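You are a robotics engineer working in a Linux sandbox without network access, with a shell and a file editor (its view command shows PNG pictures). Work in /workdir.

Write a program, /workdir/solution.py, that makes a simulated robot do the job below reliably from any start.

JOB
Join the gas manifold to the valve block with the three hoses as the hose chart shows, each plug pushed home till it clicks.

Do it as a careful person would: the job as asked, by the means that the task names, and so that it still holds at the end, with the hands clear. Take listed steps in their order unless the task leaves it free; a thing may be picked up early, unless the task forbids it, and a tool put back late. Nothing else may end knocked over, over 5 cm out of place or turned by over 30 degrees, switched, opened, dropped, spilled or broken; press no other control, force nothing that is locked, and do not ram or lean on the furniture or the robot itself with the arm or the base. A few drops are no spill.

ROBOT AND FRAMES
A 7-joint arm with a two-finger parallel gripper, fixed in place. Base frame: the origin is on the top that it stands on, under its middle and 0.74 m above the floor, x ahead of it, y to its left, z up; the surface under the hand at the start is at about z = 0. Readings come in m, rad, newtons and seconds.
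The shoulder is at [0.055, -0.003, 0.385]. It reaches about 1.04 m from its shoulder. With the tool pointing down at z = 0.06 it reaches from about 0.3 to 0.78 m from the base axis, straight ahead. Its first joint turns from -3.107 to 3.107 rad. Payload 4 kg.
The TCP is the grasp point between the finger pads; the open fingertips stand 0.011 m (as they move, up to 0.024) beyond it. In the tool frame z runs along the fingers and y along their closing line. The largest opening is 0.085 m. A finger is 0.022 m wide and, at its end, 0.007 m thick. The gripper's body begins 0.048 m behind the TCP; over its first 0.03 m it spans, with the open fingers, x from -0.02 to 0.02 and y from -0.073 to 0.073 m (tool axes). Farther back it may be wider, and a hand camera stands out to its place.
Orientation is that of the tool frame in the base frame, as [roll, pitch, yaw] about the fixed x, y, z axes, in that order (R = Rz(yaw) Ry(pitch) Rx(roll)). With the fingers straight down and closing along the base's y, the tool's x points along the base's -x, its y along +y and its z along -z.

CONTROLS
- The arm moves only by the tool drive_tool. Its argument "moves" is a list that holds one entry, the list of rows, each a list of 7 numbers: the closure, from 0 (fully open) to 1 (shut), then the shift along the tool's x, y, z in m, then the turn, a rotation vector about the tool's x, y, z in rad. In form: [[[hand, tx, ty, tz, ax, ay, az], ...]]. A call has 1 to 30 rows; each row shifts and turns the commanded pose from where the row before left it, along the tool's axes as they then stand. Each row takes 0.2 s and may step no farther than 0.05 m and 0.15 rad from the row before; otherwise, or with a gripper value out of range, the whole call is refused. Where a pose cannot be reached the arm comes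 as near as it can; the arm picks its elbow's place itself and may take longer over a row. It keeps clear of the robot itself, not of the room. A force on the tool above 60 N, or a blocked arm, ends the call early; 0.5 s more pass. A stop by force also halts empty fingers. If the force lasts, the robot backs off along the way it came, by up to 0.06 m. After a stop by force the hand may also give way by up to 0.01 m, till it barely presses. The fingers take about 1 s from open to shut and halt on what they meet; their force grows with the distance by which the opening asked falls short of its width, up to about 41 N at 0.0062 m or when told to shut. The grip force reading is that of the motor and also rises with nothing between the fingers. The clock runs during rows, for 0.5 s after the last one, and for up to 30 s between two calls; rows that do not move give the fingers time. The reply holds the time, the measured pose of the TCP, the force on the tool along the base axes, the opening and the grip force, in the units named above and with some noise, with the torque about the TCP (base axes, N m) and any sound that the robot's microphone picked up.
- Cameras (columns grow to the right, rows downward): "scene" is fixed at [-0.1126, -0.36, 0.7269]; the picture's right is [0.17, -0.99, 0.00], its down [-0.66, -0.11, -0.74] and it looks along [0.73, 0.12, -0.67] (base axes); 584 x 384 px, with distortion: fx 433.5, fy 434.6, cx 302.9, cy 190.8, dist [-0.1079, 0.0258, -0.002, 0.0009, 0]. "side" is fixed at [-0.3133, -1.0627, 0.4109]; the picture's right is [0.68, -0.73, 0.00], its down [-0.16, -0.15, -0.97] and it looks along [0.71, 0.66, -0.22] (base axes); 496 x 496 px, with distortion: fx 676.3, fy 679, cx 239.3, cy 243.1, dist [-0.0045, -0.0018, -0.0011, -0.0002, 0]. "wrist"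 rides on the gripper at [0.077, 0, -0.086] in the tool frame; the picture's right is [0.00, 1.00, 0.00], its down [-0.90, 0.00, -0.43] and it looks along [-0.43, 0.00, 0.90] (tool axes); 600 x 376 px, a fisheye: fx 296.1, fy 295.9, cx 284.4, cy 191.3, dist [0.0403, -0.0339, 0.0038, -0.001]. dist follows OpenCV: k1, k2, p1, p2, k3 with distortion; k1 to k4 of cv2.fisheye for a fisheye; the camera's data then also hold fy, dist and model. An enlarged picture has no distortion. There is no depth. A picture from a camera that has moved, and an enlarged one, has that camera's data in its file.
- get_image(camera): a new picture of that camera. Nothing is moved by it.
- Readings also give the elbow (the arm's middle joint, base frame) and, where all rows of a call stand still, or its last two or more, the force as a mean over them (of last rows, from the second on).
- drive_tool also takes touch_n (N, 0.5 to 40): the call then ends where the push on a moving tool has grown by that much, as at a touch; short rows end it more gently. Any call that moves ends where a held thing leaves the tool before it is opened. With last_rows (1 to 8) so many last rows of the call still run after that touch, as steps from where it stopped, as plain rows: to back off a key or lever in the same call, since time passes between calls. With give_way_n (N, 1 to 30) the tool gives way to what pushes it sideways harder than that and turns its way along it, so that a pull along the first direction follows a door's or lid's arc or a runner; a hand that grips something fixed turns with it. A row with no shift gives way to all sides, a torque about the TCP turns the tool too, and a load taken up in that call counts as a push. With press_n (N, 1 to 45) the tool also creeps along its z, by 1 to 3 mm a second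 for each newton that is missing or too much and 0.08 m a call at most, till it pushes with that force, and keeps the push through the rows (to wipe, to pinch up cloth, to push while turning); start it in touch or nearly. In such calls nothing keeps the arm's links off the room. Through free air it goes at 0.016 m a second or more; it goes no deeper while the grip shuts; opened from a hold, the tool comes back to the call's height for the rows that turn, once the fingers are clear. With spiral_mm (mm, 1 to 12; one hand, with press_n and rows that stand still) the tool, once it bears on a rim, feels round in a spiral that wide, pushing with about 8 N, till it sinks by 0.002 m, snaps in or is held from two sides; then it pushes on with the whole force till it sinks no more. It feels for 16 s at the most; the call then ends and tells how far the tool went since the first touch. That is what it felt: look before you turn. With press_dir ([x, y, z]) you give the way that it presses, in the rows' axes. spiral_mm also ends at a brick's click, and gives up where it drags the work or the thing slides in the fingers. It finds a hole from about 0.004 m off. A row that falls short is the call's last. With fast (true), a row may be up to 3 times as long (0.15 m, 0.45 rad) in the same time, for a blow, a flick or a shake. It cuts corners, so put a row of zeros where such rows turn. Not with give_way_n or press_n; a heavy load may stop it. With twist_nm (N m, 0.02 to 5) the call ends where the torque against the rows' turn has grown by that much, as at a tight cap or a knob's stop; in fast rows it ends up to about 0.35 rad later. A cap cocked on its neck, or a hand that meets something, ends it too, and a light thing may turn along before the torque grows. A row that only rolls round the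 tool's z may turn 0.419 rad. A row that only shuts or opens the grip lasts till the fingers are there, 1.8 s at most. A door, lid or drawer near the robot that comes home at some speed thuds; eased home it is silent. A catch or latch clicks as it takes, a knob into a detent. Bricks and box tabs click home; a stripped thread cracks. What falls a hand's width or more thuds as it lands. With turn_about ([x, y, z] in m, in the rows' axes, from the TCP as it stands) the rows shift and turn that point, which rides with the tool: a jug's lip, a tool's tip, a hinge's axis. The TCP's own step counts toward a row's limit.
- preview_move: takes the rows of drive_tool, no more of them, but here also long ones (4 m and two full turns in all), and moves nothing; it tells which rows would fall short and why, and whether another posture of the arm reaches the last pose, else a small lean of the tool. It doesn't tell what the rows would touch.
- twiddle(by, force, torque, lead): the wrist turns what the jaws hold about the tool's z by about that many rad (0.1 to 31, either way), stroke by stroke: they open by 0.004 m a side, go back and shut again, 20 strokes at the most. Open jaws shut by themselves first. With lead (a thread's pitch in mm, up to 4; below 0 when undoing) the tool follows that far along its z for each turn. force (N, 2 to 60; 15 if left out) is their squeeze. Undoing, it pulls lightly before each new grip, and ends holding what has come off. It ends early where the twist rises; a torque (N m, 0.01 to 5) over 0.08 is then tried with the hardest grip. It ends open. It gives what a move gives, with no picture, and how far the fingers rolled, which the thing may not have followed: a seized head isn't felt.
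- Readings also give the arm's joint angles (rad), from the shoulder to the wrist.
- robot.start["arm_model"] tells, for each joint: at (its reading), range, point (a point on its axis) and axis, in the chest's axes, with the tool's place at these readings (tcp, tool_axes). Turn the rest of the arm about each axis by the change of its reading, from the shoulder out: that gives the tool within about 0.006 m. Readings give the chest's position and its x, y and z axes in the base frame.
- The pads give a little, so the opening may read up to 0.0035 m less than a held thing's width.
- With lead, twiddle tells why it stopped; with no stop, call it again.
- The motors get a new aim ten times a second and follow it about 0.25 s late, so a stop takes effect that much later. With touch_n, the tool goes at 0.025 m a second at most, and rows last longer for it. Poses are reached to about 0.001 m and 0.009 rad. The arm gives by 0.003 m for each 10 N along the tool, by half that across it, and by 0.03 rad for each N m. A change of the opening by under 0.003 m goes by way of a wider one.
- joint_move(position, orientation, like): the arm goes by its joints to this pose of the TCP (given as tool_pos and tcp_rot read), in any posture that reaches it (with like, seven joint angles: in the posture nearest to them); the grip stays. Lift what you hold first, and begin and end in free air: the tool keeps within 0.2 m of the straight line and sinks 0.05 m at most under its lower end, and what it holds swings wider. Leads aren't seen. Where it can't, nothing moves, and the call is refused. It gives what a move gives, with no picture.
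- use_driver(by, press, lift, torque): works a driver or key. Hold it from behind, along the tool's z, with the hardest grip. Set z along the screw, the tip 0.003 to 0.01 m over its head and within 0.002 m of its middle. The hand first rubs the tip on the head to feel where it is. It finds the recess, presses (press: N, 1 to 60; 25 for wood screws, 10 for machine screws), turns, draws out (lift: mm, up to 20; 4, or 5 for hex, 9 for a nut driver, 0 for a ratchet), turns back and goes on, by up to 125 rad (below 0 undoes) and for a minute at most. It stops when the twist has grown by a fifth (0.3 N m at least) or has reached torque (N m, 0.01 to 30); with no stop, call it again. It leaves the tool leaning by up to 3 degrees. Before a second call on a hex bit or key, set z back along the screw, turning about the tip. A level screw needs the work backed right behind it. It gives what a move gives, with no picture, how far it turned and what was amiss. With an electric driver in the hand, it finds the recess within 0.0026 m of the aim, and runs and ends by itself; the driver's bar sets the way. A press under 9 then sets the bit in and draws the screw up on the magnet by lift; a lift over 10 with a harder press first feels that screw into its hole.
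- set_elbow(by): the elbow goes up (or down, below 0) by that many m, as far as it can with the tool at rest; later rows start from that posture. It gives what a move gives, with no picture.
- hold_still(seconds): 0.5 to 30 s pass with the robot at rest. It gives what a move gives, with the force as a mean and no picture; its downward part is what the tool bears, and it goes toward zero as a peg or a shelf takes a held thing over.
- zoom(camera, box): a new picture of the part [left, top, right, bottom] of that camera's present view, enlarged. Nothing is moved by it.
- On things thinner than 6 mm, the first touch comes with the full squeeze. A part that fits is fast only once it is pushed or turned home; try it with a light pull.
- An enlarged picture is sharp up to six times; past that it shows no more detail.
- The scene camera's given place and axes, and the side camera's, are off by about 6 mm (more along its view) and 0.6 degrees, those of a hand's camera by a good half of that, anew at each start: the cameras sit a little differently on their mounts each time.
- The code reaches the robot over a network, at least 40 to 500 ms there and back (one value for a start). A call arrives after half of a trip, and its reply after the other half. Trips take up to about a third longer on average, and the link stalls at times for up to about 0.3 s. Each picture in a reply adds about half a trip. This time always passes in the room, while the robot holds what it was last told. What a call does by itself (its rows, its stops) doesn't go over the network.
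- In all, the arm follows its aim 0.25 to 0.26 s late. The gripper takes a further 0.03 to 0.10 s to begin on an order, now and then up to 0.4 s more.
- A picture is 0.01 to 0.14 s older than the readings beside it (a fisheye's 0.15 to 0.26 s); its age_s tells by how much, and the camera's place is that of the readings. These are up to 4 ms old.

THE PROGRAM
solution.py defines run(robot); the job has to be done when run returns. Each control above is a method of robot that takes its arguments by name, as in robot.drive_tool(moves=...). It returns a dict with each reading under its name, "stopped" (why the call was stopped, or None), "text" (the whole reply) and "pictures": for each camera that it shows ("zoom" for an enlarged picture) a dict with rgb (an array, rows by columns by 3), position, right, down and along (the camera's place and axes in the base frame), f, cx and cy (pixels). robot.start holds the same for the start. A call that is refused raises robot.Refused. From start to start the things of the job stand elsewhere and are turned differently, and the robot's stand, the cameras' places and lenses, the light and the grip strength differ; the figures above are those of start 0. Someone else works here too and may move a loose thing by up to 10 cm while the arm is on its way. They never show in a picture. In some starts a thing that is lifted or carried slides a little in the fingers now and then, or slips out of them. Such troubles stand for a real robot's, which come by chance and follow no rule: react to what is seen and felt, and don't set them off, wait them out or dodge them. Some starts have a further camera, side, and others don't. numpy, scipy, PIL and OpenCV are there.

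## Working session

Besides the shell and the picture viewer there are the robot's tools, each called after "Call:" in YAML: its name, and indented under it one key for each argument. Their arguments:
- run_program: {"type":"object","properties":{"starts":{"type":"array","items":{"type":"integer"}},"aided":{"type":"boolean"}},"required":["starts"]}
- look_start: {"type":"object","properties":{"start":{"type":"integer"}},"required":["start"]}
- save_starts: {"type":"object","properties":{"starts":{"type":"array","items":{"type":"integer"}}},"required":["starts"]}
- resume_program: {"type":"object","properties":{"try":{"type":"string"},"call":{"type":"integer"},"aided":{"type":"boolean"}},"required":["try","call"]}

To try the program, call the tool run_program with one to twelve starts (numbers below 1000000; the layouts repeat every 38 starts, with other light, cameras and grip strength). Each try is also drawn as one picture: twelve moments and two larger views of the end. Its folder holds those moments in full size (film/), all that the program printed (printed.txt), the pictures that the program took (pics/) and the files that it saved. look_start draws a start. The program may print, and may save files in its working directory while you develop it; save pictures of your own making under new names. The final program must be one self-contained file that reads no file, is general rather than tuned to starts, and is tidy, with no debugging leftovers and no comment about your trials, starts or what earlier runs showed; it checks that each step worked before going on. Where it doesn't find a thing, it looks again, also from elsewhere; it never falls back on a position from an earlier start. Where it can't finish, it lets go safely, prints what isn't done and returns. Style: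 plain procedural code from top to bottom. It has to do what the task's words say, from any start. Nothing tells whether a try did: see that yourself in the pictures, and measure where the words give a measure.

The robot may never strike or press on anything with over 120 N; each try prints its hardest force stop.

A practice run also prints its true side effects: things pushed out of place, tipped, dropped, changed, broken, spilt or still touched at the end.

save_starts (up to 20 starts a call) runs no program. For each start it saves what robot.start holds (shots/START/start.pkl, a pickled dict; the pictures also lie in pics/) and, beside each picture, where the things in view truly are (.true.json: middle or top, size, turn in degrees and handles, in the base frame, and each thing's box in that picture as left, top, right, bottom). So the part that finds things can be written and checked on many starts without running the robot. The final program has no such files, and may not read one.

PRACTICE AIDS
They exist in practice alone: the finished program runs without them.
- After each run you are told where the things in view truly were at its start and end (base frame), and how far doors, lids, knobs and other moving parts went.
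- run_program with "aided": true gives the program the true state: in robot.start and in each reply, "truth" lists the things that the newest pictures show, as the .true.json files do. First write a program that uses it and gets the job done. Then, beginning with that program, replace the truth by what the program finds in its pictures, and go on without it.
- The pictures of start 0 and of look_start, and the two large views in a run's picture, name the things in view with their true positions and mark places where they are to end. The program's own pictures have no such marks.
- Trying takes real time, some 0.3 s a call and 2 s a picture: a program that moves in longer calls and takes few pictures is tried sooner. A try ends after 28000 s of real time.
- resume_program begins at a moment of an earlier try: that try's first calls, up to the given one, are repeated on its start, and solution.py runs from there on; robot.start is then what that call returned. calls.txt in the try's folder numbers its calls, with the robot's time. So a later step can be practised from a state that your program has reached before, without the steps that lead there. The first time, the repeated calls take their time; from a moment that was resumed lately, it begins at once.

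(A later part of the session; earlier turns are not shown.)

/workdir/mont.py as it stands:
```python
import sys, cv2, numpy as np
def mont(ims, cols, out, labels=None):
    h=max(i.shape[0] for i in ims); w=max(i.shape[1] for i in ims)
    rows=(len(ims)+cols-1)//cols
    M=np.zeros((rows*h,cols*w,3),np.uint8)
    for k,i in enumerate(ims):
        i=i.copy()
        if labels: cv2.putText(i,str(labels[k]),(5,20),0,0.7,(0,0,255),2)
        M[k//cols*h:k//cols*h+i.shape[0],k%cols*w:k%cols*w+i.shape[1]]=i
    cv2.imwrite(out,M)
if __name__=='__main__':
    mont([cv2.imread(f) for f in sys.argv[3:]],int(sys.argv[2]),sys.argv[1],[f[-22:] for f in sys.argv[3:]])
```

View /workdir/v/scene0.png

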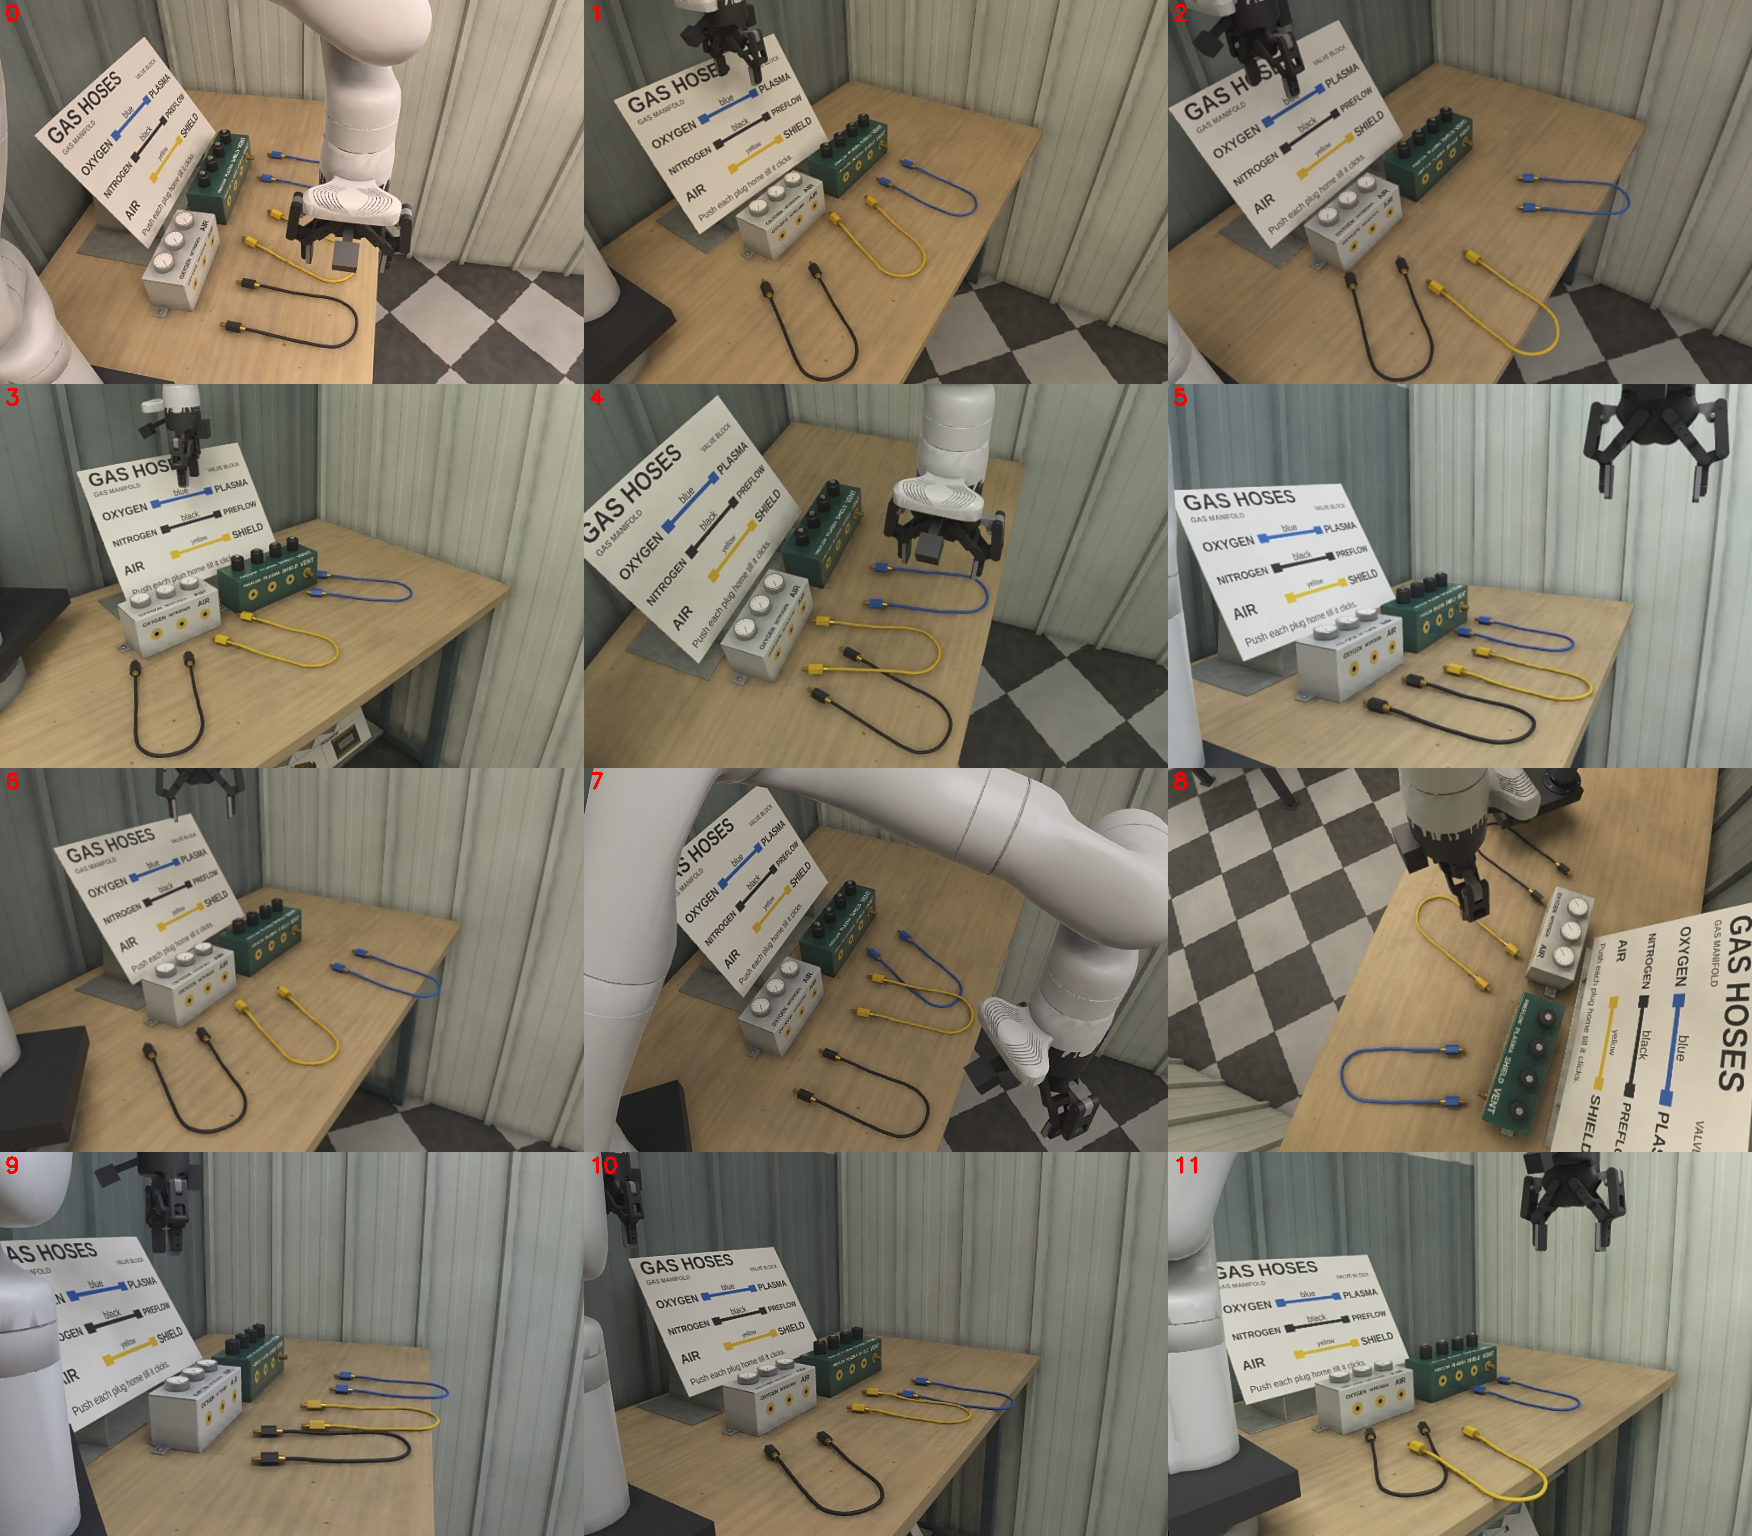

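View /workdir/v/scene12.png

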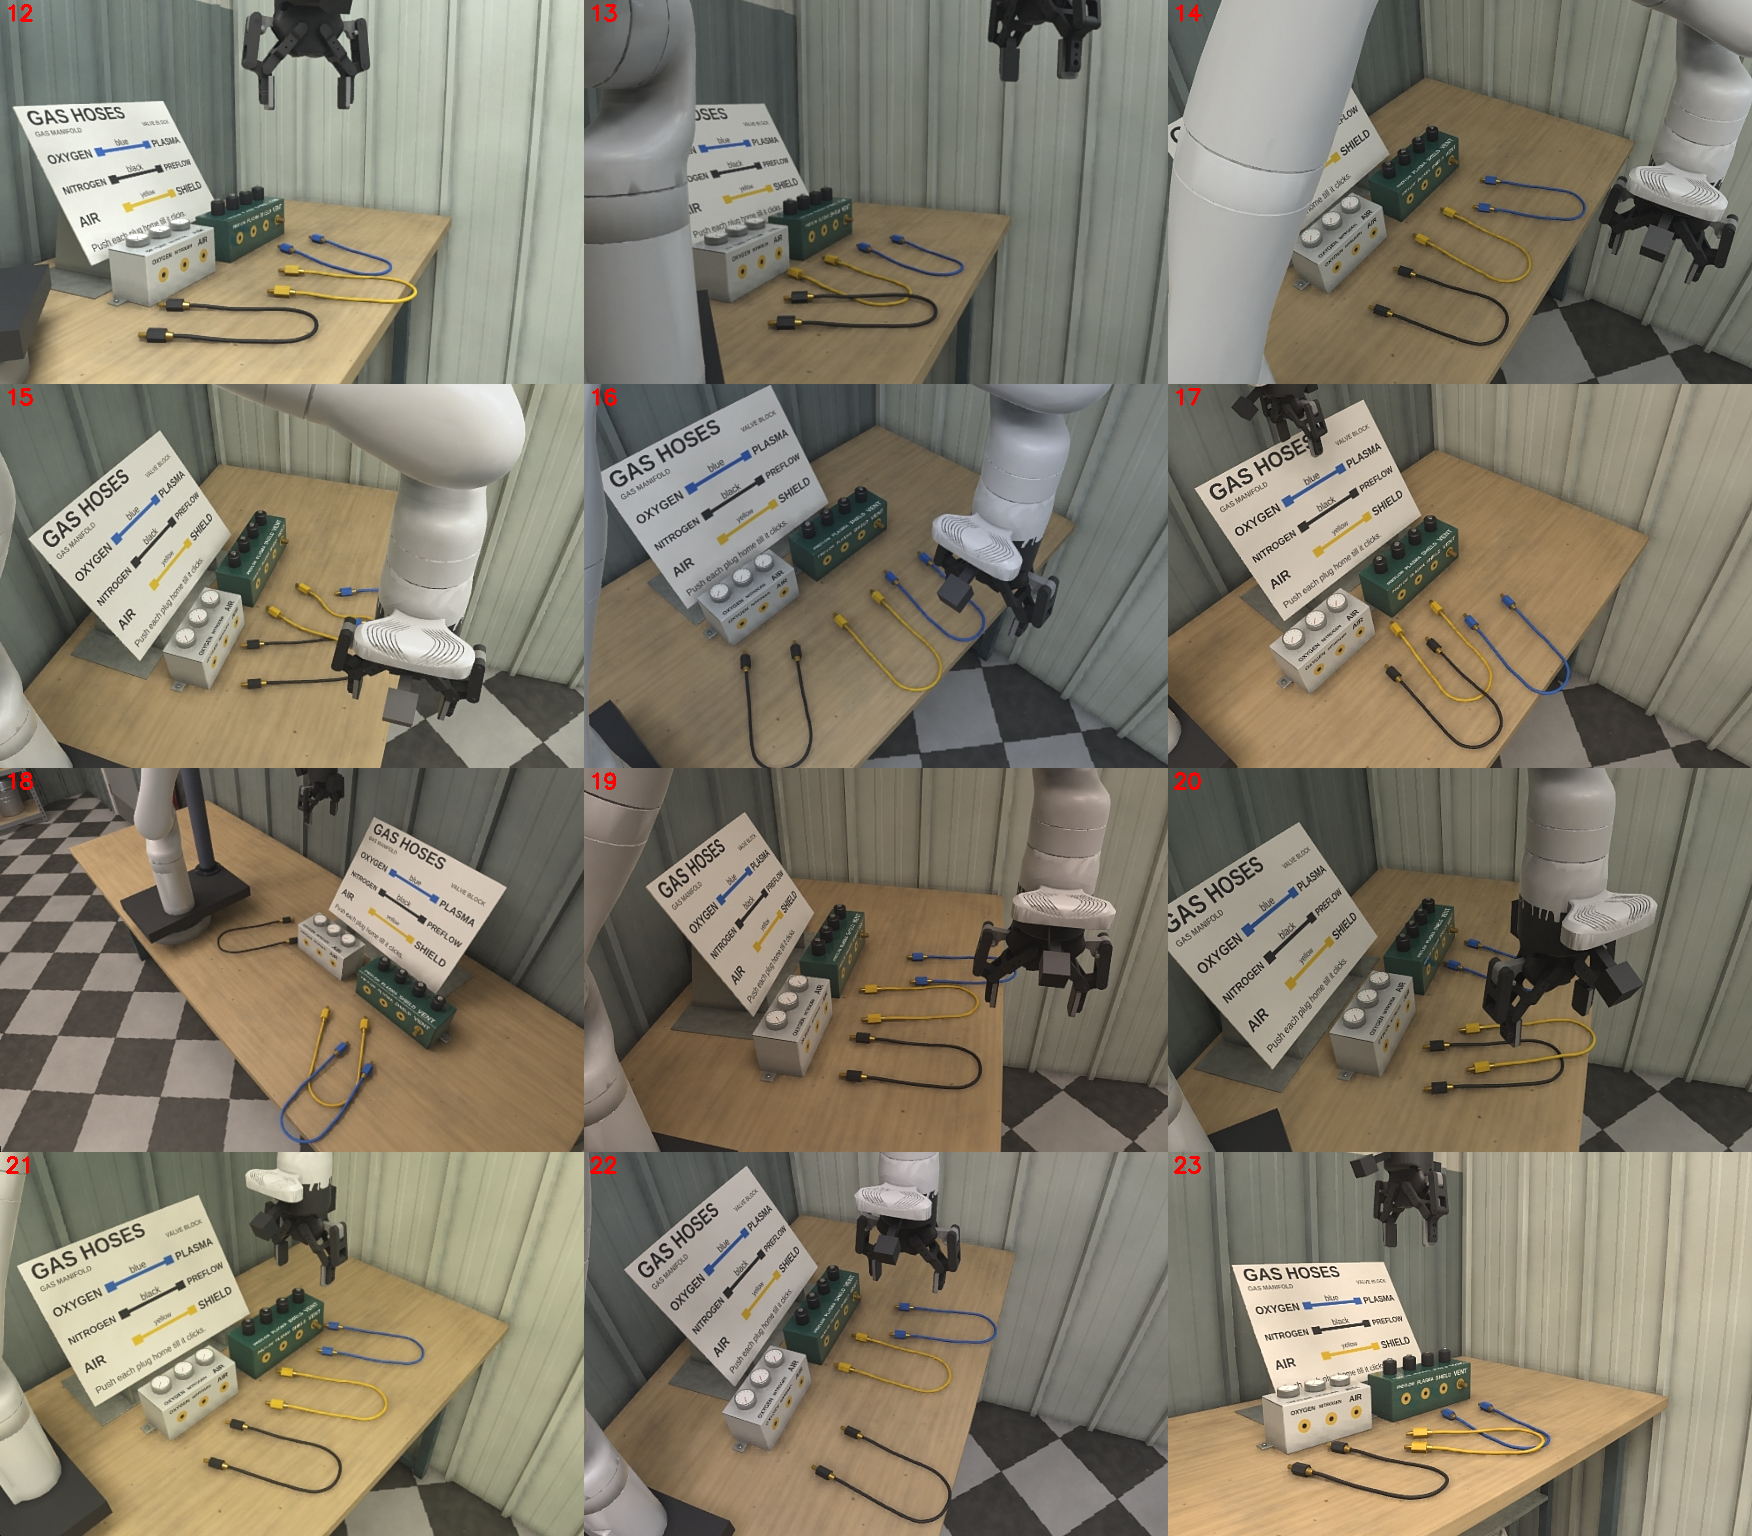

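View /workdir/v/scene24.png

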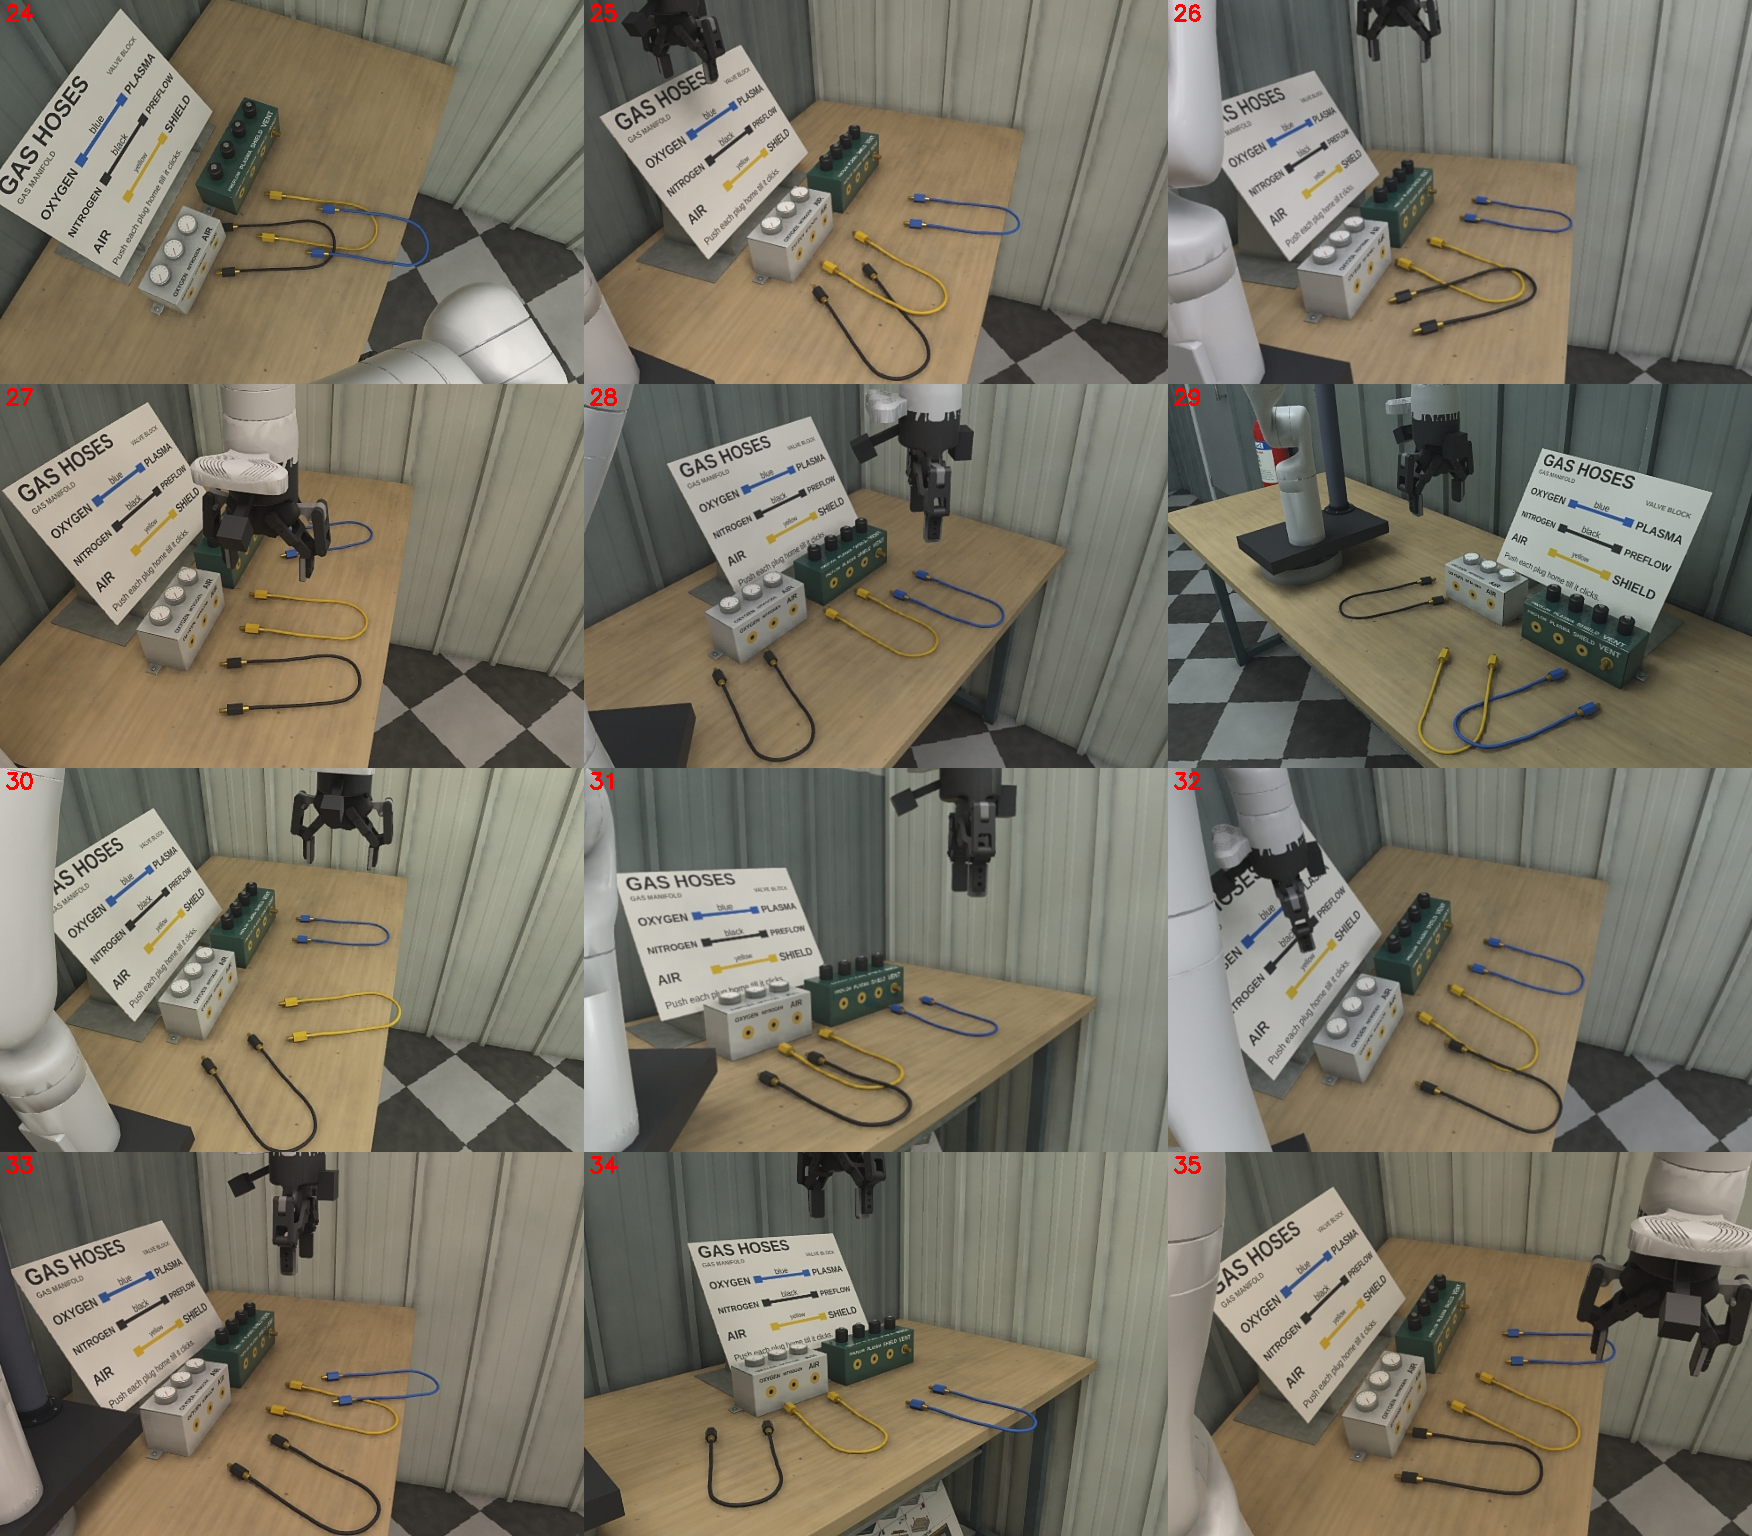

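```bash
cd /workdir; cat > lib.py <<'E'
import json, pickle, glob, os
import numpy as np, cv2
from scipy.spatial.transform import Rotation as Rot
def load(path):
    path=path[:-4] if path.endswith('.png') else path
    c=json.load(open(path+'.json'))
    c={k:(np.array(v,float) if isinstance(v,list) else v) for k,v in c.items()}
    c['rgb']=cv2.imread(path+'.png')[:,:,::-1].copy()
    return c
def axes(c):
    M=np.array([c['right'],c['down'],c['along']],float).T
    u,_,vt=np.linalg.svd(M); return u@vt
def project(c,P):
    q=(np.atleast_2d(P)-c['position'])@axes(c)
    x,y=q[:,0]/q[:,2],q[:,1]/q[:,2]
    d=c.get('dist'); m=c.get('model')
    if m=='fisheye':
        r=np.hypot(q[:,0],q[:,1])+1e-12; t=np.arctan2(r,q[:,2])
        td=t*(1+d[0]*t**2+d[1]*t**4+d[2]*t**6+d[3]*t**8); x,y=q[:,0]/r*td,q[:,1]/r*td
    elif m=='radial':
        r2=x*x+y*y; k=1+d[0]*r2+d[1]*r2**2+d[4]*r2**3
        x,y=x*k+2*d[2]*x*y+d[3]*(r2+2*x*x),y*k+d[2]*(r2+2*y*y)+2*d[3]*x*y
    return np.c_[c['f']*x+c['cx'],c.get('fy',c['f'])*y+c['cy']]
def rays(c,uv):
    uv=np.atleast_2d(np.array(uv,float))
    K=np.array([[c['f'],0,c['cx']],[0,c.get('fy',c['f']),c['cy']],[0,0,1]])
    m=c.get('model')
    if m=='fisheye': n=cv2.fisheye.undistortPoints(uv[:,None],K,np.array(c['dist']))[:,0]
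    elif m=='radial': n=cv2.undistortPoints(uv[:,None],K,np.array(c['dist']))[:,0]
    else: n=(uv-[c['cx'],c['cy']])/[K[0,0],K[1,1]]
    d=np.c_[n,np.ones(len(n))]@axes(c).T
    return d/np.linalg.norm(d,axis=1,keepdims=True)
def onplane(c,uv,z=0):
    d=rays(c,uv); return c['position']+d*((z-c['position'][2])/d[:,2])[:,None]
def tri(cs,uvs):
    A=np.zeros((3,3));b=np.zeros(3)
    for c,uv in zip(cs,uvs):
        d=rays(c,uv)[0]; M=np.eye(3)-np.outer(d,d); A+=M; b+=M@c['position']
    return np.linalg.solve(A,b)
E
python3 -c "
from lib import *
c=load('shots/0/pics/000_scene'); w=load('shots/0/pics/000_wrist'); s=load('shots/0/pics/000_side')
print(onplane(c,[[192,311],[216,258],[150,305],[228,224],[252,172]]))
print(onplane(w,[[448,260],[462,165]]))
for s in range(38):
    d=pickle.load(open(f'shots/{s}/start.pkl','rb')); p=d['pictures']['wrist']
    print(s,np.round(np.degrees(np.arctan2(d['tool_pos'][1],d['tool_pos'][0]))),d['joint angles'],p['rgb'].shape,p['f'],p['cx'],p['cy'],np.round(p['position']-d['tool_pos'],3),p['along'],d['pictures']['scene']['rgb'].shape,d['pictures']['scene']['f'])
"
```

```text
[[ 3.04015675e-01 -7.09914952e-02  0.00000000e+00]
 [ 4.39313607e-01 -7.68062756e-02  0.00000000e+00]
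 [ 3.01217005e-01  1.62362740e-02  0.00000000e+00]
 [ 5.41086079e-01 -7.31723746e-02  0.00000000e+00]
 [ 7.33769056e-01 -8.06437596e-02  1.11022302e-16]]
[[ 4.86147827e-01 -5.62330512e-02  5.55111512e-17]
 [ 2.98961438e-01 -8.33331041e-02  0.00000000e+00]]
0 -57.0 [-1.056, 0.332, 0.082, 1.822, -0.033, 0.988, -1.991] (376, 600, 3) 296.1 284.4 191.3 [-0.077 -0.001  0.087] [ 4.305e-01 -1.000e-04 -9.026e-01] (384, 584, 3) 433.5
1 0.0 [-0.651, 0.496, -0.97, 1.693, 0.436, 1.187, 2.709] (376, 600, 3) 296.1 284.4 191.3 [-0.078 -0.001  0.087] [ 0.4316 -0.     -0.9021] (384, 584, 3) 434.3
2 22.0 [-0.108, 0.407, -0.775, 1.63, 0.3, 1.23, 2.412] (376, 600, 3) 296.1 284.4 191.3 [-0.076  0.     0.087] [ 0.4322 -0.0023 -0.9017] (384, 584, 3) 475.2
3 48.0 [0.855, 0.543, -0.113, 1.52, 0.066, 1.082, 2.157] (376, 600, 3) 296.1 284.4 191.3 [-0.077  0.     0.087] [ 0.4307  0.001  -0.9025] (384, 584, 3) 460.0
4 -35.0 [-0.485, 0.641, 0.349, 1.269, -0.216, 1.267, -2.309] (376, 600, 3) 296.1 284.4 191.3 [-0.078  0.001  0.087] [ 4.307e-01 -5.000e-04 -9.025e-01] (384, 584, 3) 483.7
5 -40.0 [-0.71, 0.518, 0.101, 1.408, -0.054, 1.218, -2.325] (376, 600, 3) 296.1 284.4 191.3 [-0.077  0.001  0.087] [ 0.4305 -0.0011 -0.9026] (384, 584, 3) 483.7
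6 -50.0 [-0.929, 0.297, 0.086, 1.574, -0.026, 1.271, -2.124] (376, 600, 3) 296.1 284.4 191.3 [-0.078  0.001  0.087] [ 0.4292  0.0017 -0.9032] (384, 584, 3) 462.0
7 -11.0 [0.295, 0.661, 0.923, 1.424, -0.531, 1.316, -2.484] (376, 600, 3) 296.1 284.4 191.3 [-0.076  0.     0.087] [ 0.4299  0.     -0.9029] (384, 584, 3) 472.5
8 53.0 [1.063, 0.532, 0.075, 1.386, -0.04, 1.225, 2.157] (376, 600, 3) 296.1 284.4 191.3 [-0.076 -0.     0.087] [ 4.292e-01  8.000e-04 -9.032e-01] (384, 584, 3) 344.6
9 49.0 [0.866, 0.319, -0.129, 1.805, 0.047, 1.021, 2.129] (376, 600, 3) 296.1 284.4 191.3 [-0.077  0.001  0.087] [ 0.4286  0.0014 -0.9035] (384, 584, 3) 483.7
10 43.0 [0.785, 0.307, -0.087, 1.641, 0.028, 1.196, 2.26] (376, 600, 3) 296.1 284.4 191.3 [-0.075 -0.001  0.082] [ 0.4312 -0.001  -0.9023] (384, 584, 3) 483.7
11 -30.0 [-0.36, 0.49, 0.37, 1.428, -0.183, 1.257, -2.395] (376, 600, 3) 296.1 284.4 191.3 [-0.076 -0.     0.087] [ 0.4309  0.0015 -0.9023] (384, 584, 3) 474.7
12 -99.0 [-1.792, 0.45, 0.093, 1.525, -0.044, 1.168, -1.25] (376, 600, 3) 296.1 284.4 191.3 [-0.077  0.001  0.087] [ 0.4308 -0.0012 -0.9025] (384, 584, 3) 482.7
13 4.0 [-0.773, 0.723, -1.518, 1.677, 0.728, 1.456, 2.313] (376, 600, 3) 296.1 284.4 191.3 [-0.078  0.001  0.087] [ 4.303e-01 -1.000e-04 -9.027e-01] (384, 584, 3) 483.7
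14 -34.0 [-0.494, 0.518, 0.262, 1.482, -0.14, 1.161, -2.363] (376, 600, 3) 296.1 284.4 191.3 [-0.078 -0.001  0.087] [ 4.308e-01 -1.000e-04 -9.024e-01] (384, 584, 3) 483.7
15 -68.0 [-1.091, 0.499, 0.354, 1.386, -0.175, 1.286, -1.688] (376, 600, 3) 296.1 284.4 191.3 [-0.077 -0.001  0.087] [ 4.306e-01  3.000e-04 -9.026e-01] (384, 584, 3) 483.7
16 -22.0 [-0.033, 0.546, 0.654, 1.41, -0.335, 1.297, -2.433] (376, 600, 3) 296.1 284.4 191.3 [-0.078  0.     0.087] [ 4.297e-01  7.000e-04 -9.030e-01] (384, 584, 3) 460.3
17 10.0 [-0.347, 0.628, -0.969, 1.379, 0.513, 1.398, 2.525] (376, 600, 3) 296.1 284.4 191.3 [-0.077  0.001  0.087] [ 4.292e-01  8.000e-04 -9.032e-01] (384, 584, 3) 483.7
18 54.0 [0.997, 0.347, -0.079, 1.66, 0.03, 1.136, 2.059] (376, 600, 3) 296.1 284.4 191.3 [-0.077 -0.     0.087] [ 0.4308  0.001  -0.9025] (384, 584, 3) 380.9
19 -61.0 [-1.103, 0.579, 0.12, 1.417, -0.072, 1.148, -1.909] (376, 600, 3) 296.1 284.4 191.3 [-0.077 -0.001  0.087] [ 0.4316 -0.0013 -0.9021] (384, 584, 3) 483.7
20 -103.0 [-1.892, 0.412, 0.056, 1.665, -0.026, 1.063, -1.187] (376, 600, 3) 296.1 284.4 191.3 [-0.077  0.     0.087] [ 0.4317  0.0015 -0.902 ] (384, 584, 3) 483.7
21 -21.0 [0.026, 0.511, 0.705, 1.415, -0.332, 1.335, -2.449] (376, 600, 3) 296.1 284.4 191.3 [-0.078  0.001  0.087] [ 0.4303 -0.0017 -0.9027] (384, 584, 3) 477.4
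22 -34.0 [-0.438, 0.485, 0.349, 1.4, -0.169, 1.285, -2.344] (376, 600, 3) 296.1 284.4 191.3 [-0.077 -0.001  0.087] [ 4.301e-01  4.000e-04 -9.027e-01] (384, 584, 3) 457.4
23 -11.0 [0.307, 0.546, 0.887, 1.433, -0.424, 1.361, -2.546] (376, 600, 3) 296.1 284.4 191.3 [-0.077 -0.001  0.087] [ 0.4312 -0.001  -0.9022] (384, 584, 3) 483.7
24 -31.0 [-0.337, 0.326, 0.37, 1.808, -0.136, 1.031, -2.382] (376, 600, 3) 296.1 284.4 191.3 [-0.076 -0.001  0.087] [ 4.311e-01 -6.000e-04 -9.023e-01] (384, 584, 3) 483.7
25 13.0 [-0.414, 0.4, -0.934, 1.662, 0.335, 1.25, 2.552] (376, 600, 3) 296.1 284.4 191.3 [-0.078  0.     0.087] [ 4.297e-01  5.000e-04 -9.030e-01] (384, 584, 3) 461.3
26 -5.0 [0.4, 0.522, 0.848, 1.361, -0.387, 1.428, -2.707] (376, 600, 3) 296.1 284.4 191.3 [-0.076 -0.001  0.087] [ 4.318e-01  6.000e-04 -9.020e-01] (384, 584, 3) 455.7
27 -37.0 [-0.606, 0.3, 0.164, 1.782, -0.056, 1.063, -2.353] (376, 600, 3) 296.1 284.4 191.3 [-0.078  0.     0.087] [ 0.4287 -0.0012 -0.9034] (384, 584, 3) 452.7
28 30.0 [0.335, 0.515, -0.396, 1.405, 0.201, 1.26, 2.396] (376, 600, 3) 296.1 284.4 191.3 [-0.077  0.001  0.087] [ 4.314e-01  5.000e-04 -9.022e-01] (384, 584, 3) 483.7
29 1.0 [-0.586, 0.817, -1.211, 1.4, 0.759, 1.435, 2.531] (376, 600, 3) 296.1 284.4 191.3 [-0.078  0.     0.087] [ 4.300e-01  6.000e-04 -9.028e-01] (384, 584, 3) 464.0
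30 -30.0 [-0.342, 0.426, 0.384, 1.461, -0.162, 1.285, -2.402] (376, 600, 3) 296.1 284.4 191.3 [-0.076  0.001  0.087] [ 0.432  -0.0012 -0.9019] (384, 584, 3) 418.4
31 25.0 [0.11, 0.476, -0.572, 1.649, 0.283, 1.1, 2.379] (376, 600, 3) 296.1 284.4 191.3 [-0.077  0.     0.087] [ 4.309e-01 -3.000e-04 -9.024e-01] (384, 584, 3) 483.7
32 63.0 [1.127, 0.394, -0.124, 1.677, 0.054, 1.073, 1.873] (376, 600, 3) 296.1 284.4 191.3 [-0.077  0.001  0.087] [ 4.304e-01 -4.000e-04 -9.027e-01] (384, 584, 3) 483.7
33 42.0 [0.764, 0.368, -0.075, 1.611, 0.03, 1.164, 2.295] (376, 600, 3) 296.1 284.4 191.3 [-0.077 -0.001  0.087] [ 0.4318  0.     -0.9019] (384, 584, 3) 446.5
34 -20.0 [0.288, 0.321, 0.937, 1.639, -0.267, 1.318, -2.447] (376, 600, 3) 296.1 284.4 191.3 [-0.076 -0.001  0.087] [ 4.305e-01 -1.000e-04 -9.026e-01] (384, 584, 3) 483.7
35 -51.0 [-0.949, 0.363, 0.077, 1.454, -0.028, 1.326, -2.114] (376, 600, 3) 296.1 284.4 191.3 [-0.077  0.001  0.087] [ 0.4309 -0.0017 -0.9024] (384, 584, 3) 483.7
36 -52.0 [-0.97, 0.326, 0.082, 1.637, -0.028, 1.18, -2.084] (376, 600, 3) 296.1 284.4 191.3 [-0.077  0.001  0.087] [ 0.4289 -0.0014 -0.9034] (384, 584, 3) 483.7
37 -45.0 [-0.836, 0.534, 0.059, 1.449, -0.033, 1.159, -2.241] (376, 600, 3) 296.1 284.4 191.3 [-0.077  0.001  0.087] [ 4.296e-01  9.000e-04 -9.030e-01] (384, 584, 3) 483.7
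```

```bash
cd /workdir; cat > mot.py <<'E'
import numpy as np, pickle
from scipy.spatial.transform import Rotation as Rot
def tool_frame(heading, lean=0.0):
    x=np.array([-np.cos(heading),-np.sin(heading),0]); z=np.array([0,0,-1.0])
    R=np.column_stack([x,np.cross(z,x),z])
    return R@Rot.from_rotvec([0,-lean,0]).as_matrix()
def pose(r):
    return np.array(r['tool_pos'],float), Rot.from_euler('xyz',r['tcp_rot']).as_matrix()
def rows_to(p0,R0,p1,R1,grip,step=0.04,turn=0.14):
    rv=Rot.from_matrix(R0.T@R1).as_rotvec()
    n=int(max(1,np.ceil(np.linalg.norm(p1-p0)/step),np.ceil(np.linalg.norm(rv)/turn)))
    rows=[];R=R0
    for i in range(n):
        rows.append([grip,*(R.T@(p1-p0)/n),*(rv/n)]); R=R@Rot.from_rotvec(rv/n).as_matrix()
    return [[float(v) for v in r] for r in rows]
class A: pass
def go(robot,p,R,grip,step=0.04,**kw):
    p=np.array(p,float)
    rows=rows_to(*pose(A.last),p,R,grip,step)
    for i in range(0,len(rows),30):
        A.last=robot.drive_tool(moves=[rows[i:i+30]],**kw)
    p1,R1=pose(A.last)
    print('go',p.round(4),'err',((p1-p)*1000).round(1),np.degrees(Rot.from_matrix(R1@R.T).as_rotvec()).round(2),A.last['stopped'],A.last['force'],A.last['finger_gap'],A.last['joint angles'],A.last['time_s'],list(A.last.get('pictures',{})))
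    return A.last
E
cat mot.py > solution.py; cat >> solution.py <<'E'
def run(robot):
    A.last=robot.start
    H=np.pi/2
    r=go(robot,[0.45,-0.25,0.30],tool_frame(H),0)
    print(r['text']); print(r.keys())
    r=robot.get_image(camera='wrist'); print(r['text'], r['time_s'] if 'time_s' in r else None)
    for p,l in [([0.38,-0.16,0.12],0.2),([0.38,-0.13,0.06],0.25),([0.62,-0.13,0.06],0.25),([0.62,-0.16,0.12],0.2),([0.5,-0.06,0.22],-0.2),([0.328,-0.17,0.08],0)]:
        go(robot,p,tool_frame(H,l),0)
        r=robot.get_image(camera='wrist')
        r=robot.zoom(camera='wrist',box=[134,80,434,280]); 
        print(r['text'],{k:(v if k!='rgb' else v.shape) for k,v in r['pictures']['zoom'].items()})
    go(robot,[0.278,-0.167,0.04],tool_frame(H,0),0.5)
    r=robot.get_image(camera='wrist')
    r=robot.zoom(camera='wrist',box=[224,180,344,330])
    r=robot.zoom(camera='side',box=[0,150,200,380])
    r=robot.zoom(camera='scene',box=[150,200,400,384])
    print(r['text'],{k:(v if k!='rgb' else v.shape) for k,v in r['pictures']['zoom'].items()})
    go(robot,[0.278,-0.167,0.2],tool_frame(H,0),0.5)
E
```

```text
(no output)
```

Call:
run_program:
  starts: [0]
  aided: true

```text
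start 0: the program ran to its end; ended at 22 s after 26 calls; force stops 0; side effects: none; picture: runs/003_start0/film.png
truly, at the start (base frame, m): blue hose middle [0.746, -0.274, 0.004]; blue plug middle [0.703, -0.136, 0.009], turned -3.0 degrees; blue plug middle [0.803, -0.141, 0.009], turned -3.0 degrees; black hose middle [0.323, -0.304, 0.004]; black plug middle [0.278, -0.167, 0.009], turned -2.0 degrees; black plug middle [0.378, -0.171, 0.009], turned -2.0 degrees; yellow hose middle [0.481, -0.294, 0.004]; yellow plug middle [0.487, -0.15, 0.009], turned -23.0 degrees; yellow plug middle [0.579, -0.188, 0.009], turned -23.0 degrees
truly, at the end (base frame, m): blue hose middle [0.746, -0.274, 0.004]; blue plug middle [0.703, -0.136, 0.009], turned -3.0 degrees; blue plug middle [0.803, -0.141, 0.009], turned -3.0 degrees; black hose middle [0.323, -0.304, 0.004]; black plug middle [0.278, -0.167, 0.009], turned -2.0 degrees; black plug middle [0.378, -0.171, 0.009], turned -2.0 degrees; yellow hose middle [0.481, -0.294, 0.004]; yellow plug middle [0.487, -0.15, 0.009], turned -23.0 degrees; yellow plug middle [0.579, -0.188, 0.009], turned -23.0 degrees; hose chart middle [0.601, 0.127, 0.161], turned -2.0 degrees
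9, 'rgb': (600, 600, 3)}
go [ 0.62 -0.13  0.06] err [-3.3  1.1 -0.1] [ 0.17 -0.09  0.08] None [0.5, -0.1, -0.4] 0.0854 [-0.517, 1.115, -0.319, 1.267, 0.066, 0.871, -1.255] 9.8 []
1.75 times; it has an f, cx and cy of its own {'position': array([ 0.6159, -0.2253,  0.1243]), 'right': array([-1.0e+00, -1.0e-04, -4.1e-03]), 'down': array([-0.0027,  0.7658,  0.643 ]), 'along': array([ 0.0031,  0.643 , -0.7658]), 'f': 518.9, 'cx': 300.8, 'cy': 324.1, 'age_s': 0.2, 'rgb': (600, 600, 3)}
go [ 0.62 -0.16  0.12] err [ 0.3  0.1 -0.3] [ 0.17 -0.03 -0.02] None [0.0, -0.3, -0.9] 0.0854 [-0.534, 1.026, -0.323, 1.218, 0.101, 0.995, -1.276] 11.6 []
1.75 times; it has an f, cx and cy of its own {'position': array([ 0.6208, -0.2532,  0.1894]), 'right': array([-1.e+00,  2.e-04,  8.e-04]), 'down': array([7.000e-04, 7.971e-01, 6.039e-01]), 'along': array([-5.000e-04,  6.039e-01, -7.971e-01]), 'f': 518.9, 'cx': 300.8, 'cy': 324.1, 'age_s': 0.19, 'rgb': (600, 600, 3)}
go [ 0.5  -0.06  0.22] err [-0.1  0.3  2.1] [-0.06 -0.43 -0.21] None [0.3, 0.2, -0.3] 0.0854 [-0.04, 0.539, -0.061, 1.813, 0.323, 0.813, -1.812] 14.0 []
1.75 times; it has an f, cx and cy of its own {'position': array([ 0.5015, -0.1177,  0.3214]), 'right': array([-1.e+00, -3.e-03, -5.e-04]), 'down': array([-0.003 ,  0.9705,  0.2408]), 'along': array([-2.000e-04,  2.408e-01, -9.705e-01]), 'f': 518.9, 'cx': 300.8, 'cy': 324.1, 'age_s': 0.213, 'rgb': (600, 600, 3)}
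go [ 0.328 -0.17   0.08 ] err [-0.9 -1.   1.6] [-0.    0.38  0.27] None [0.1, 0.3, 0.5] 0.0854 [-0.634, 0.719, -0.087, 2.286, 0.41, 0.154, -1.403] 16.9 []
1.75 times; it has an f, cx and cy of its own {'position': array([ 0.3288, -0.2482,  0.1681]), 'right': array([-1.    , -0.0051,  0.0077]), 'down': array([-0.0013,  0.9028,  0.43  ]), 'along': array([-0.0091,  0.4299, -0.9028]), 'f': 518.9, 'cx': 300.8, 'cy': 324.1, 'age_s': 0.211, 'rgb': (600, 600, 3)}
go [ 0.278 -0.167  0.04 ] err [-0.7 -1.  -0.3] [ 0.    0.03 -0.07] None [-0.2, 0.8, 0.0] 0.0423 [-0.597, 0.855, 0.086, 2.424, 0.447, -0.15, -1.361] 19.2 []
2.01 times; it has an f, cx and cy of its own {'position': array([-0.1126, -0.36  ,  0.7269]), 'right': array([ 0.1668, -0.986 ,  0.    ]), 'down': array([-0.6598, -0.1116, -0.7431]), 'along': array([ 0.7327,  0.124 , -0.6691]), 'f': 872.6, 'cx': 351.4, 'cy': -18.5, 'age_s': 0.084, 'rgb': (385, 584, 3)}
go [ 0.278 -0.167  0.2  ] err [5.1 3.8 2.2] [-0.17 -0.03 -0.07] None [0.3, 0.2, -0.9] 0.0423 [-0.986, 0.337, -0.435, 2.327, 0.286, 0.524, -1.25] 22.3 []
```

```bash
cd /workdir/runs/003_start0; ls . pics film; head -50 printed.txt; cat calls.txt; cd /workdir; python3 mont.py v/a.png 3 $(ls runs/003_start0/pics/*wrist.png)
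```

```text
.:
calls.txt
film
film.png
pics
printed.txt
solution.py

film:
00_0s.png
01_0s.png
02_5s.png
03_5s.png
04_12s.png
05_12s.png
06_17s.png
07_17s.png
08_22s.png
09_22s.png
10_22s.png
11_22s.png

pics:
000_scene.json
000_scene.png
000_side.json
000_side.png
000_wrist.json
000_wrist.png
002_wrist.json
002_wrist.png
005_wrist.json
005_wrist.png
006_zoom.json
006_zoom.png
008_wrist.json
008_wrist.png
009_zoom.json
009_zoom.png
011_wrist.json
011_wrist.png
012_zoom.json
012_zoom.png
015_wrist.json
015_wrist.png
016_zoom.json
016_zoom.png
018_wrist.json
018_wrist.png
019_zoom.json
019_zoom.png
022_wrist.json
022_wrist.png
023_zoom.json
023_zoom.png
025_wrist.json
025_wrist.png
026_zoom.json
026_zoom.png
027_zoom.json
027_zoom.png
028_zoom.json
028_zoom.png
go [ 0.45 -0.25  0.3 ] err [ 2.5  0.  -1.6] [0.11 0.09 0.22] None [0.6, -0.7, -0.1] 0.0854 [-0.785, 0.496, -0.325, 1.595, 0.173, 1.08, -1.152] 3.1 []
time_s: 3.1
tool_pos: [0.4525, -0.25, 0.2984]
tcp_rot: [3.14, 0.002, -1.567]
force: [0.6, -0.7, -0.1]
wrist_torque: [0.01, -0.03, 0.02]
finger_gap: 0.0854
grip_force: 0.1
joint angles: [-0.785, 0.496, -0.325, 1.595, 0.173, 1.08, -1.152]
elbow: [0.1975, -0.1432, 0.7559]
joints allow a turn about the tool's z of: [2.967, -5.061]
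chest position: [0.0001, 0.0, 0.3848]
chest axes: [[1.0, 0.0, 0.0], [0.0, 1.0, 0.0], [0.0, 0.0, 1.0]]
dict_keys(['stopped', 'text', 'time_s', 'tool_pos', 'tcp_rot', 'force', 'wrist_torque', 'finger_gap', 'grip_force', 'joint angles', 'elbow', "joints allow a turn about the tool's z of", 'chest position', 'chest axes', 'truth', 'pictures'])
taken None
go [ 0.38 -0.16  0.12] err [0.  0.1 0.6] [-0.23 -0.09 -0.14] None [-1.5, 0.2, -0.3] 0.0854 [-0.852, 0.716, -0.346, 2.049, 0.119, 0.517, -1.107] 5.4 []
1.75 times; it has an f, cx and cy of its own {'position': array([ 0.38  , -0.2525,  0.1907]), 'right': array([-1.    ,  0.0029, -0.0025]), 'down': array([8.000e-04, 8.016e-01, 5.979e-01]), 'along': array([ 0.0037,  0.5979, -0.8016]), 'f': 518.9, 'cx': 300.8, 'cy': 324.1, 'age_s': 0.202, 'rgb': (600, 600, 3)}
go [ 0.38 -0.13  0.06] err [ 0.3  0.3 -0.9] [ 0.    0.09 -0.1 ] None [-0.3, 0.0, 0.1] 0.0854 [-0.815, 0.881, -0.339, 2.073, 0.145, 0.36, -1.134] 7.2 []
1.75 times; it has an f, cx and cy of its own {'position': array([ 0.3812, -0.2266,  0.1238]), 'right': array([-1.    ,  0.001 ,  0.0024]), 'down': array([0.0023, 0.7673, 0.6414]), 'along': array([-0.0012,  0.6414, -0.7673]), 'f': 518.9, 'cx': 300.8, 'cy': 324.1, 'age_s': 0.189, 'rgb': (600, 600, 3)}
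go [ 0.62 -0.13  0.06] err [-3.3  1.1 -0.1] [ 0.17 -0.09  0.08] None [0.5, -0.1, -0.4] 0.0854 [-0.517, 1.115, -0.319, 1.267, 0.066, 0.871, -1.255] 9.8 []
1.75 times; it has an f, cx and cy of its own {'position': array([ 0.6159, -0.2253,  0.1243]), 'right': array([-1.0e+00, -1.0e-04, -4.1e-03]), 'down': array([-0.0027,  0.7658,  0.643 ]), 'along': array([ 0.0031,  0.643 , -0.7658]), 'f': 518.9, 'cx': 300.8, 'cy': 324.1, 'age_s': 0.2, 'rgb': (600, 600, 3)}
go [ 0.62 -0.16  0.12] err [ 0.3  0.1 -0.3] [ 0.17 -0.03 -0.02] None [0.0, -0.3, -0.9] 0.0854 [-0.534, 1.026, -0.323, 1.218, 0.101, 0.995, -1.276] 11.6 []
1.75 times; it has an f, cx and cy of its own {'position': array([ 0.6208, -0.2532,  0.1894]), 'right': array([-1.e+00,  2.e-04,  8.e-04]), 'down': array([7.000e-04, 7.971e-01, 6.039e-01]), 'along': array([-5.000e-04,  6.039e-01, -7.971e-01]), 'f': 518.9, 'cx': 300.8, 'cy': 324.1, 'age_s': 0.19, 'rgb': (600, 600, 3)}
go [ 0.5  -0.06  0.22] err [-0.1  0.3  2.1] [-0.06 -0.43 -0.21] None [0.3, 0.2, -0.3] 0.0854 [-0.04, 0.539, -0.061, 1.813, 0.323, 0.813, -1.812] 14.0 []
1.75 times; it has an f, cx and cy of its own {'position': array([ 0.5015, -0.1177,  0.3214]), 'right': array([-1.e+00, -3.e-03, -5.e-04]), 'down': array([-0.003 ,  0.9705,  0.2408]), 'along': array([-2.000e-04,  2.408e-01, -9.705e-01]), 'f': 518.9, 'cx': 300.8, 'cy': 324.1, 'age_s': 0.213, 'rgb': (600, 600, 3)}
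go [ 0.328 -0.17   0.08 ] err [-0.9 -1.   1.6] [-0.    0.38  0.27] None [0.1, 0.3, 0.5] 0.0854 [-0.634, 0.719, -0.087, 2.286, 0.41, 0.154, -1.403] 16.9 []
1.75 times; it has an f, cx and cy of its own {'position': array([ 0.3288, -0.2482,  0.1681]), 'right': array([-1.    , -0.0051,  0.0077]), 'down': array([-0.0013,  0.9028,  0.43  ]), 'along': array([-0.0091,  0.4299, -0.9028]), 'f': 518.9, 'cx': 300.8, 'cy': 324.1, 'age_s': 0.211, 'rgb': (600, 600, 3)}
go [ 0.278 -0.167  0.04 ] err [-0.7 -1.  -0.3] [ 0.    0.03 -0.07] None [-0.2, 0.8, 0.0] 0.0423 [-0.597, 0.855, 0.086, 2.424, 0.447, -0.15, -1.361] 19.2 []
2.01 times; it has an f, cx and cy of its own {'position': array([-0.1126, -0.36  ,  0.7269]), 'right': array([ 0.1668, -0.986 ,  0.    ]), 'down': array([-0.6598, -0.1116, -0.7431]), 'along': array([ 0.7327,  0.124 , -0.6691]), 'f': 872.6, 'cx': 351.4, 'cy': -18.5, 'age_s': 0.084, 'rgb': (385, 584, 3)}
go [ 0.278 -0.167  0.2  ] err [5.1 3.8 2.2] [-0.17 -0.03 -0.07] None [0.3, 0.2, -0.9] 0.0423 [-0.986, 0.337, -0.435, 2.327, 0.286, 0.524, -1.25] 22.3 []
1 3.1 s drive_tool
2 3.4 s get_image
3 5.4 s drive_tool
4 5.6 s get_image
5 6.0 s zoom
6 7.2 s drive_tool
7 7.4 s get_image
8 7.7 s zoom
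9 9.8 s drive_tool
10 10.0 s get_image
11 10.3 s zoom
12 11.6 s drive_tool
13 11.8 s get_image
14 12.2 s zoom
15 14.0 s drive_tool
16 14.2 s get_image
17 14.6 s zoom
18 16.9 s drive_tool
19 17.1 s get_image
20 17.5 s zoom
21 19.2 s drive_tool
22 19.4 s get_image
23 19.8 s zoom
24 20.1 s zoom
25 20.4 s zoom
26 22.3 s drive_tool
```

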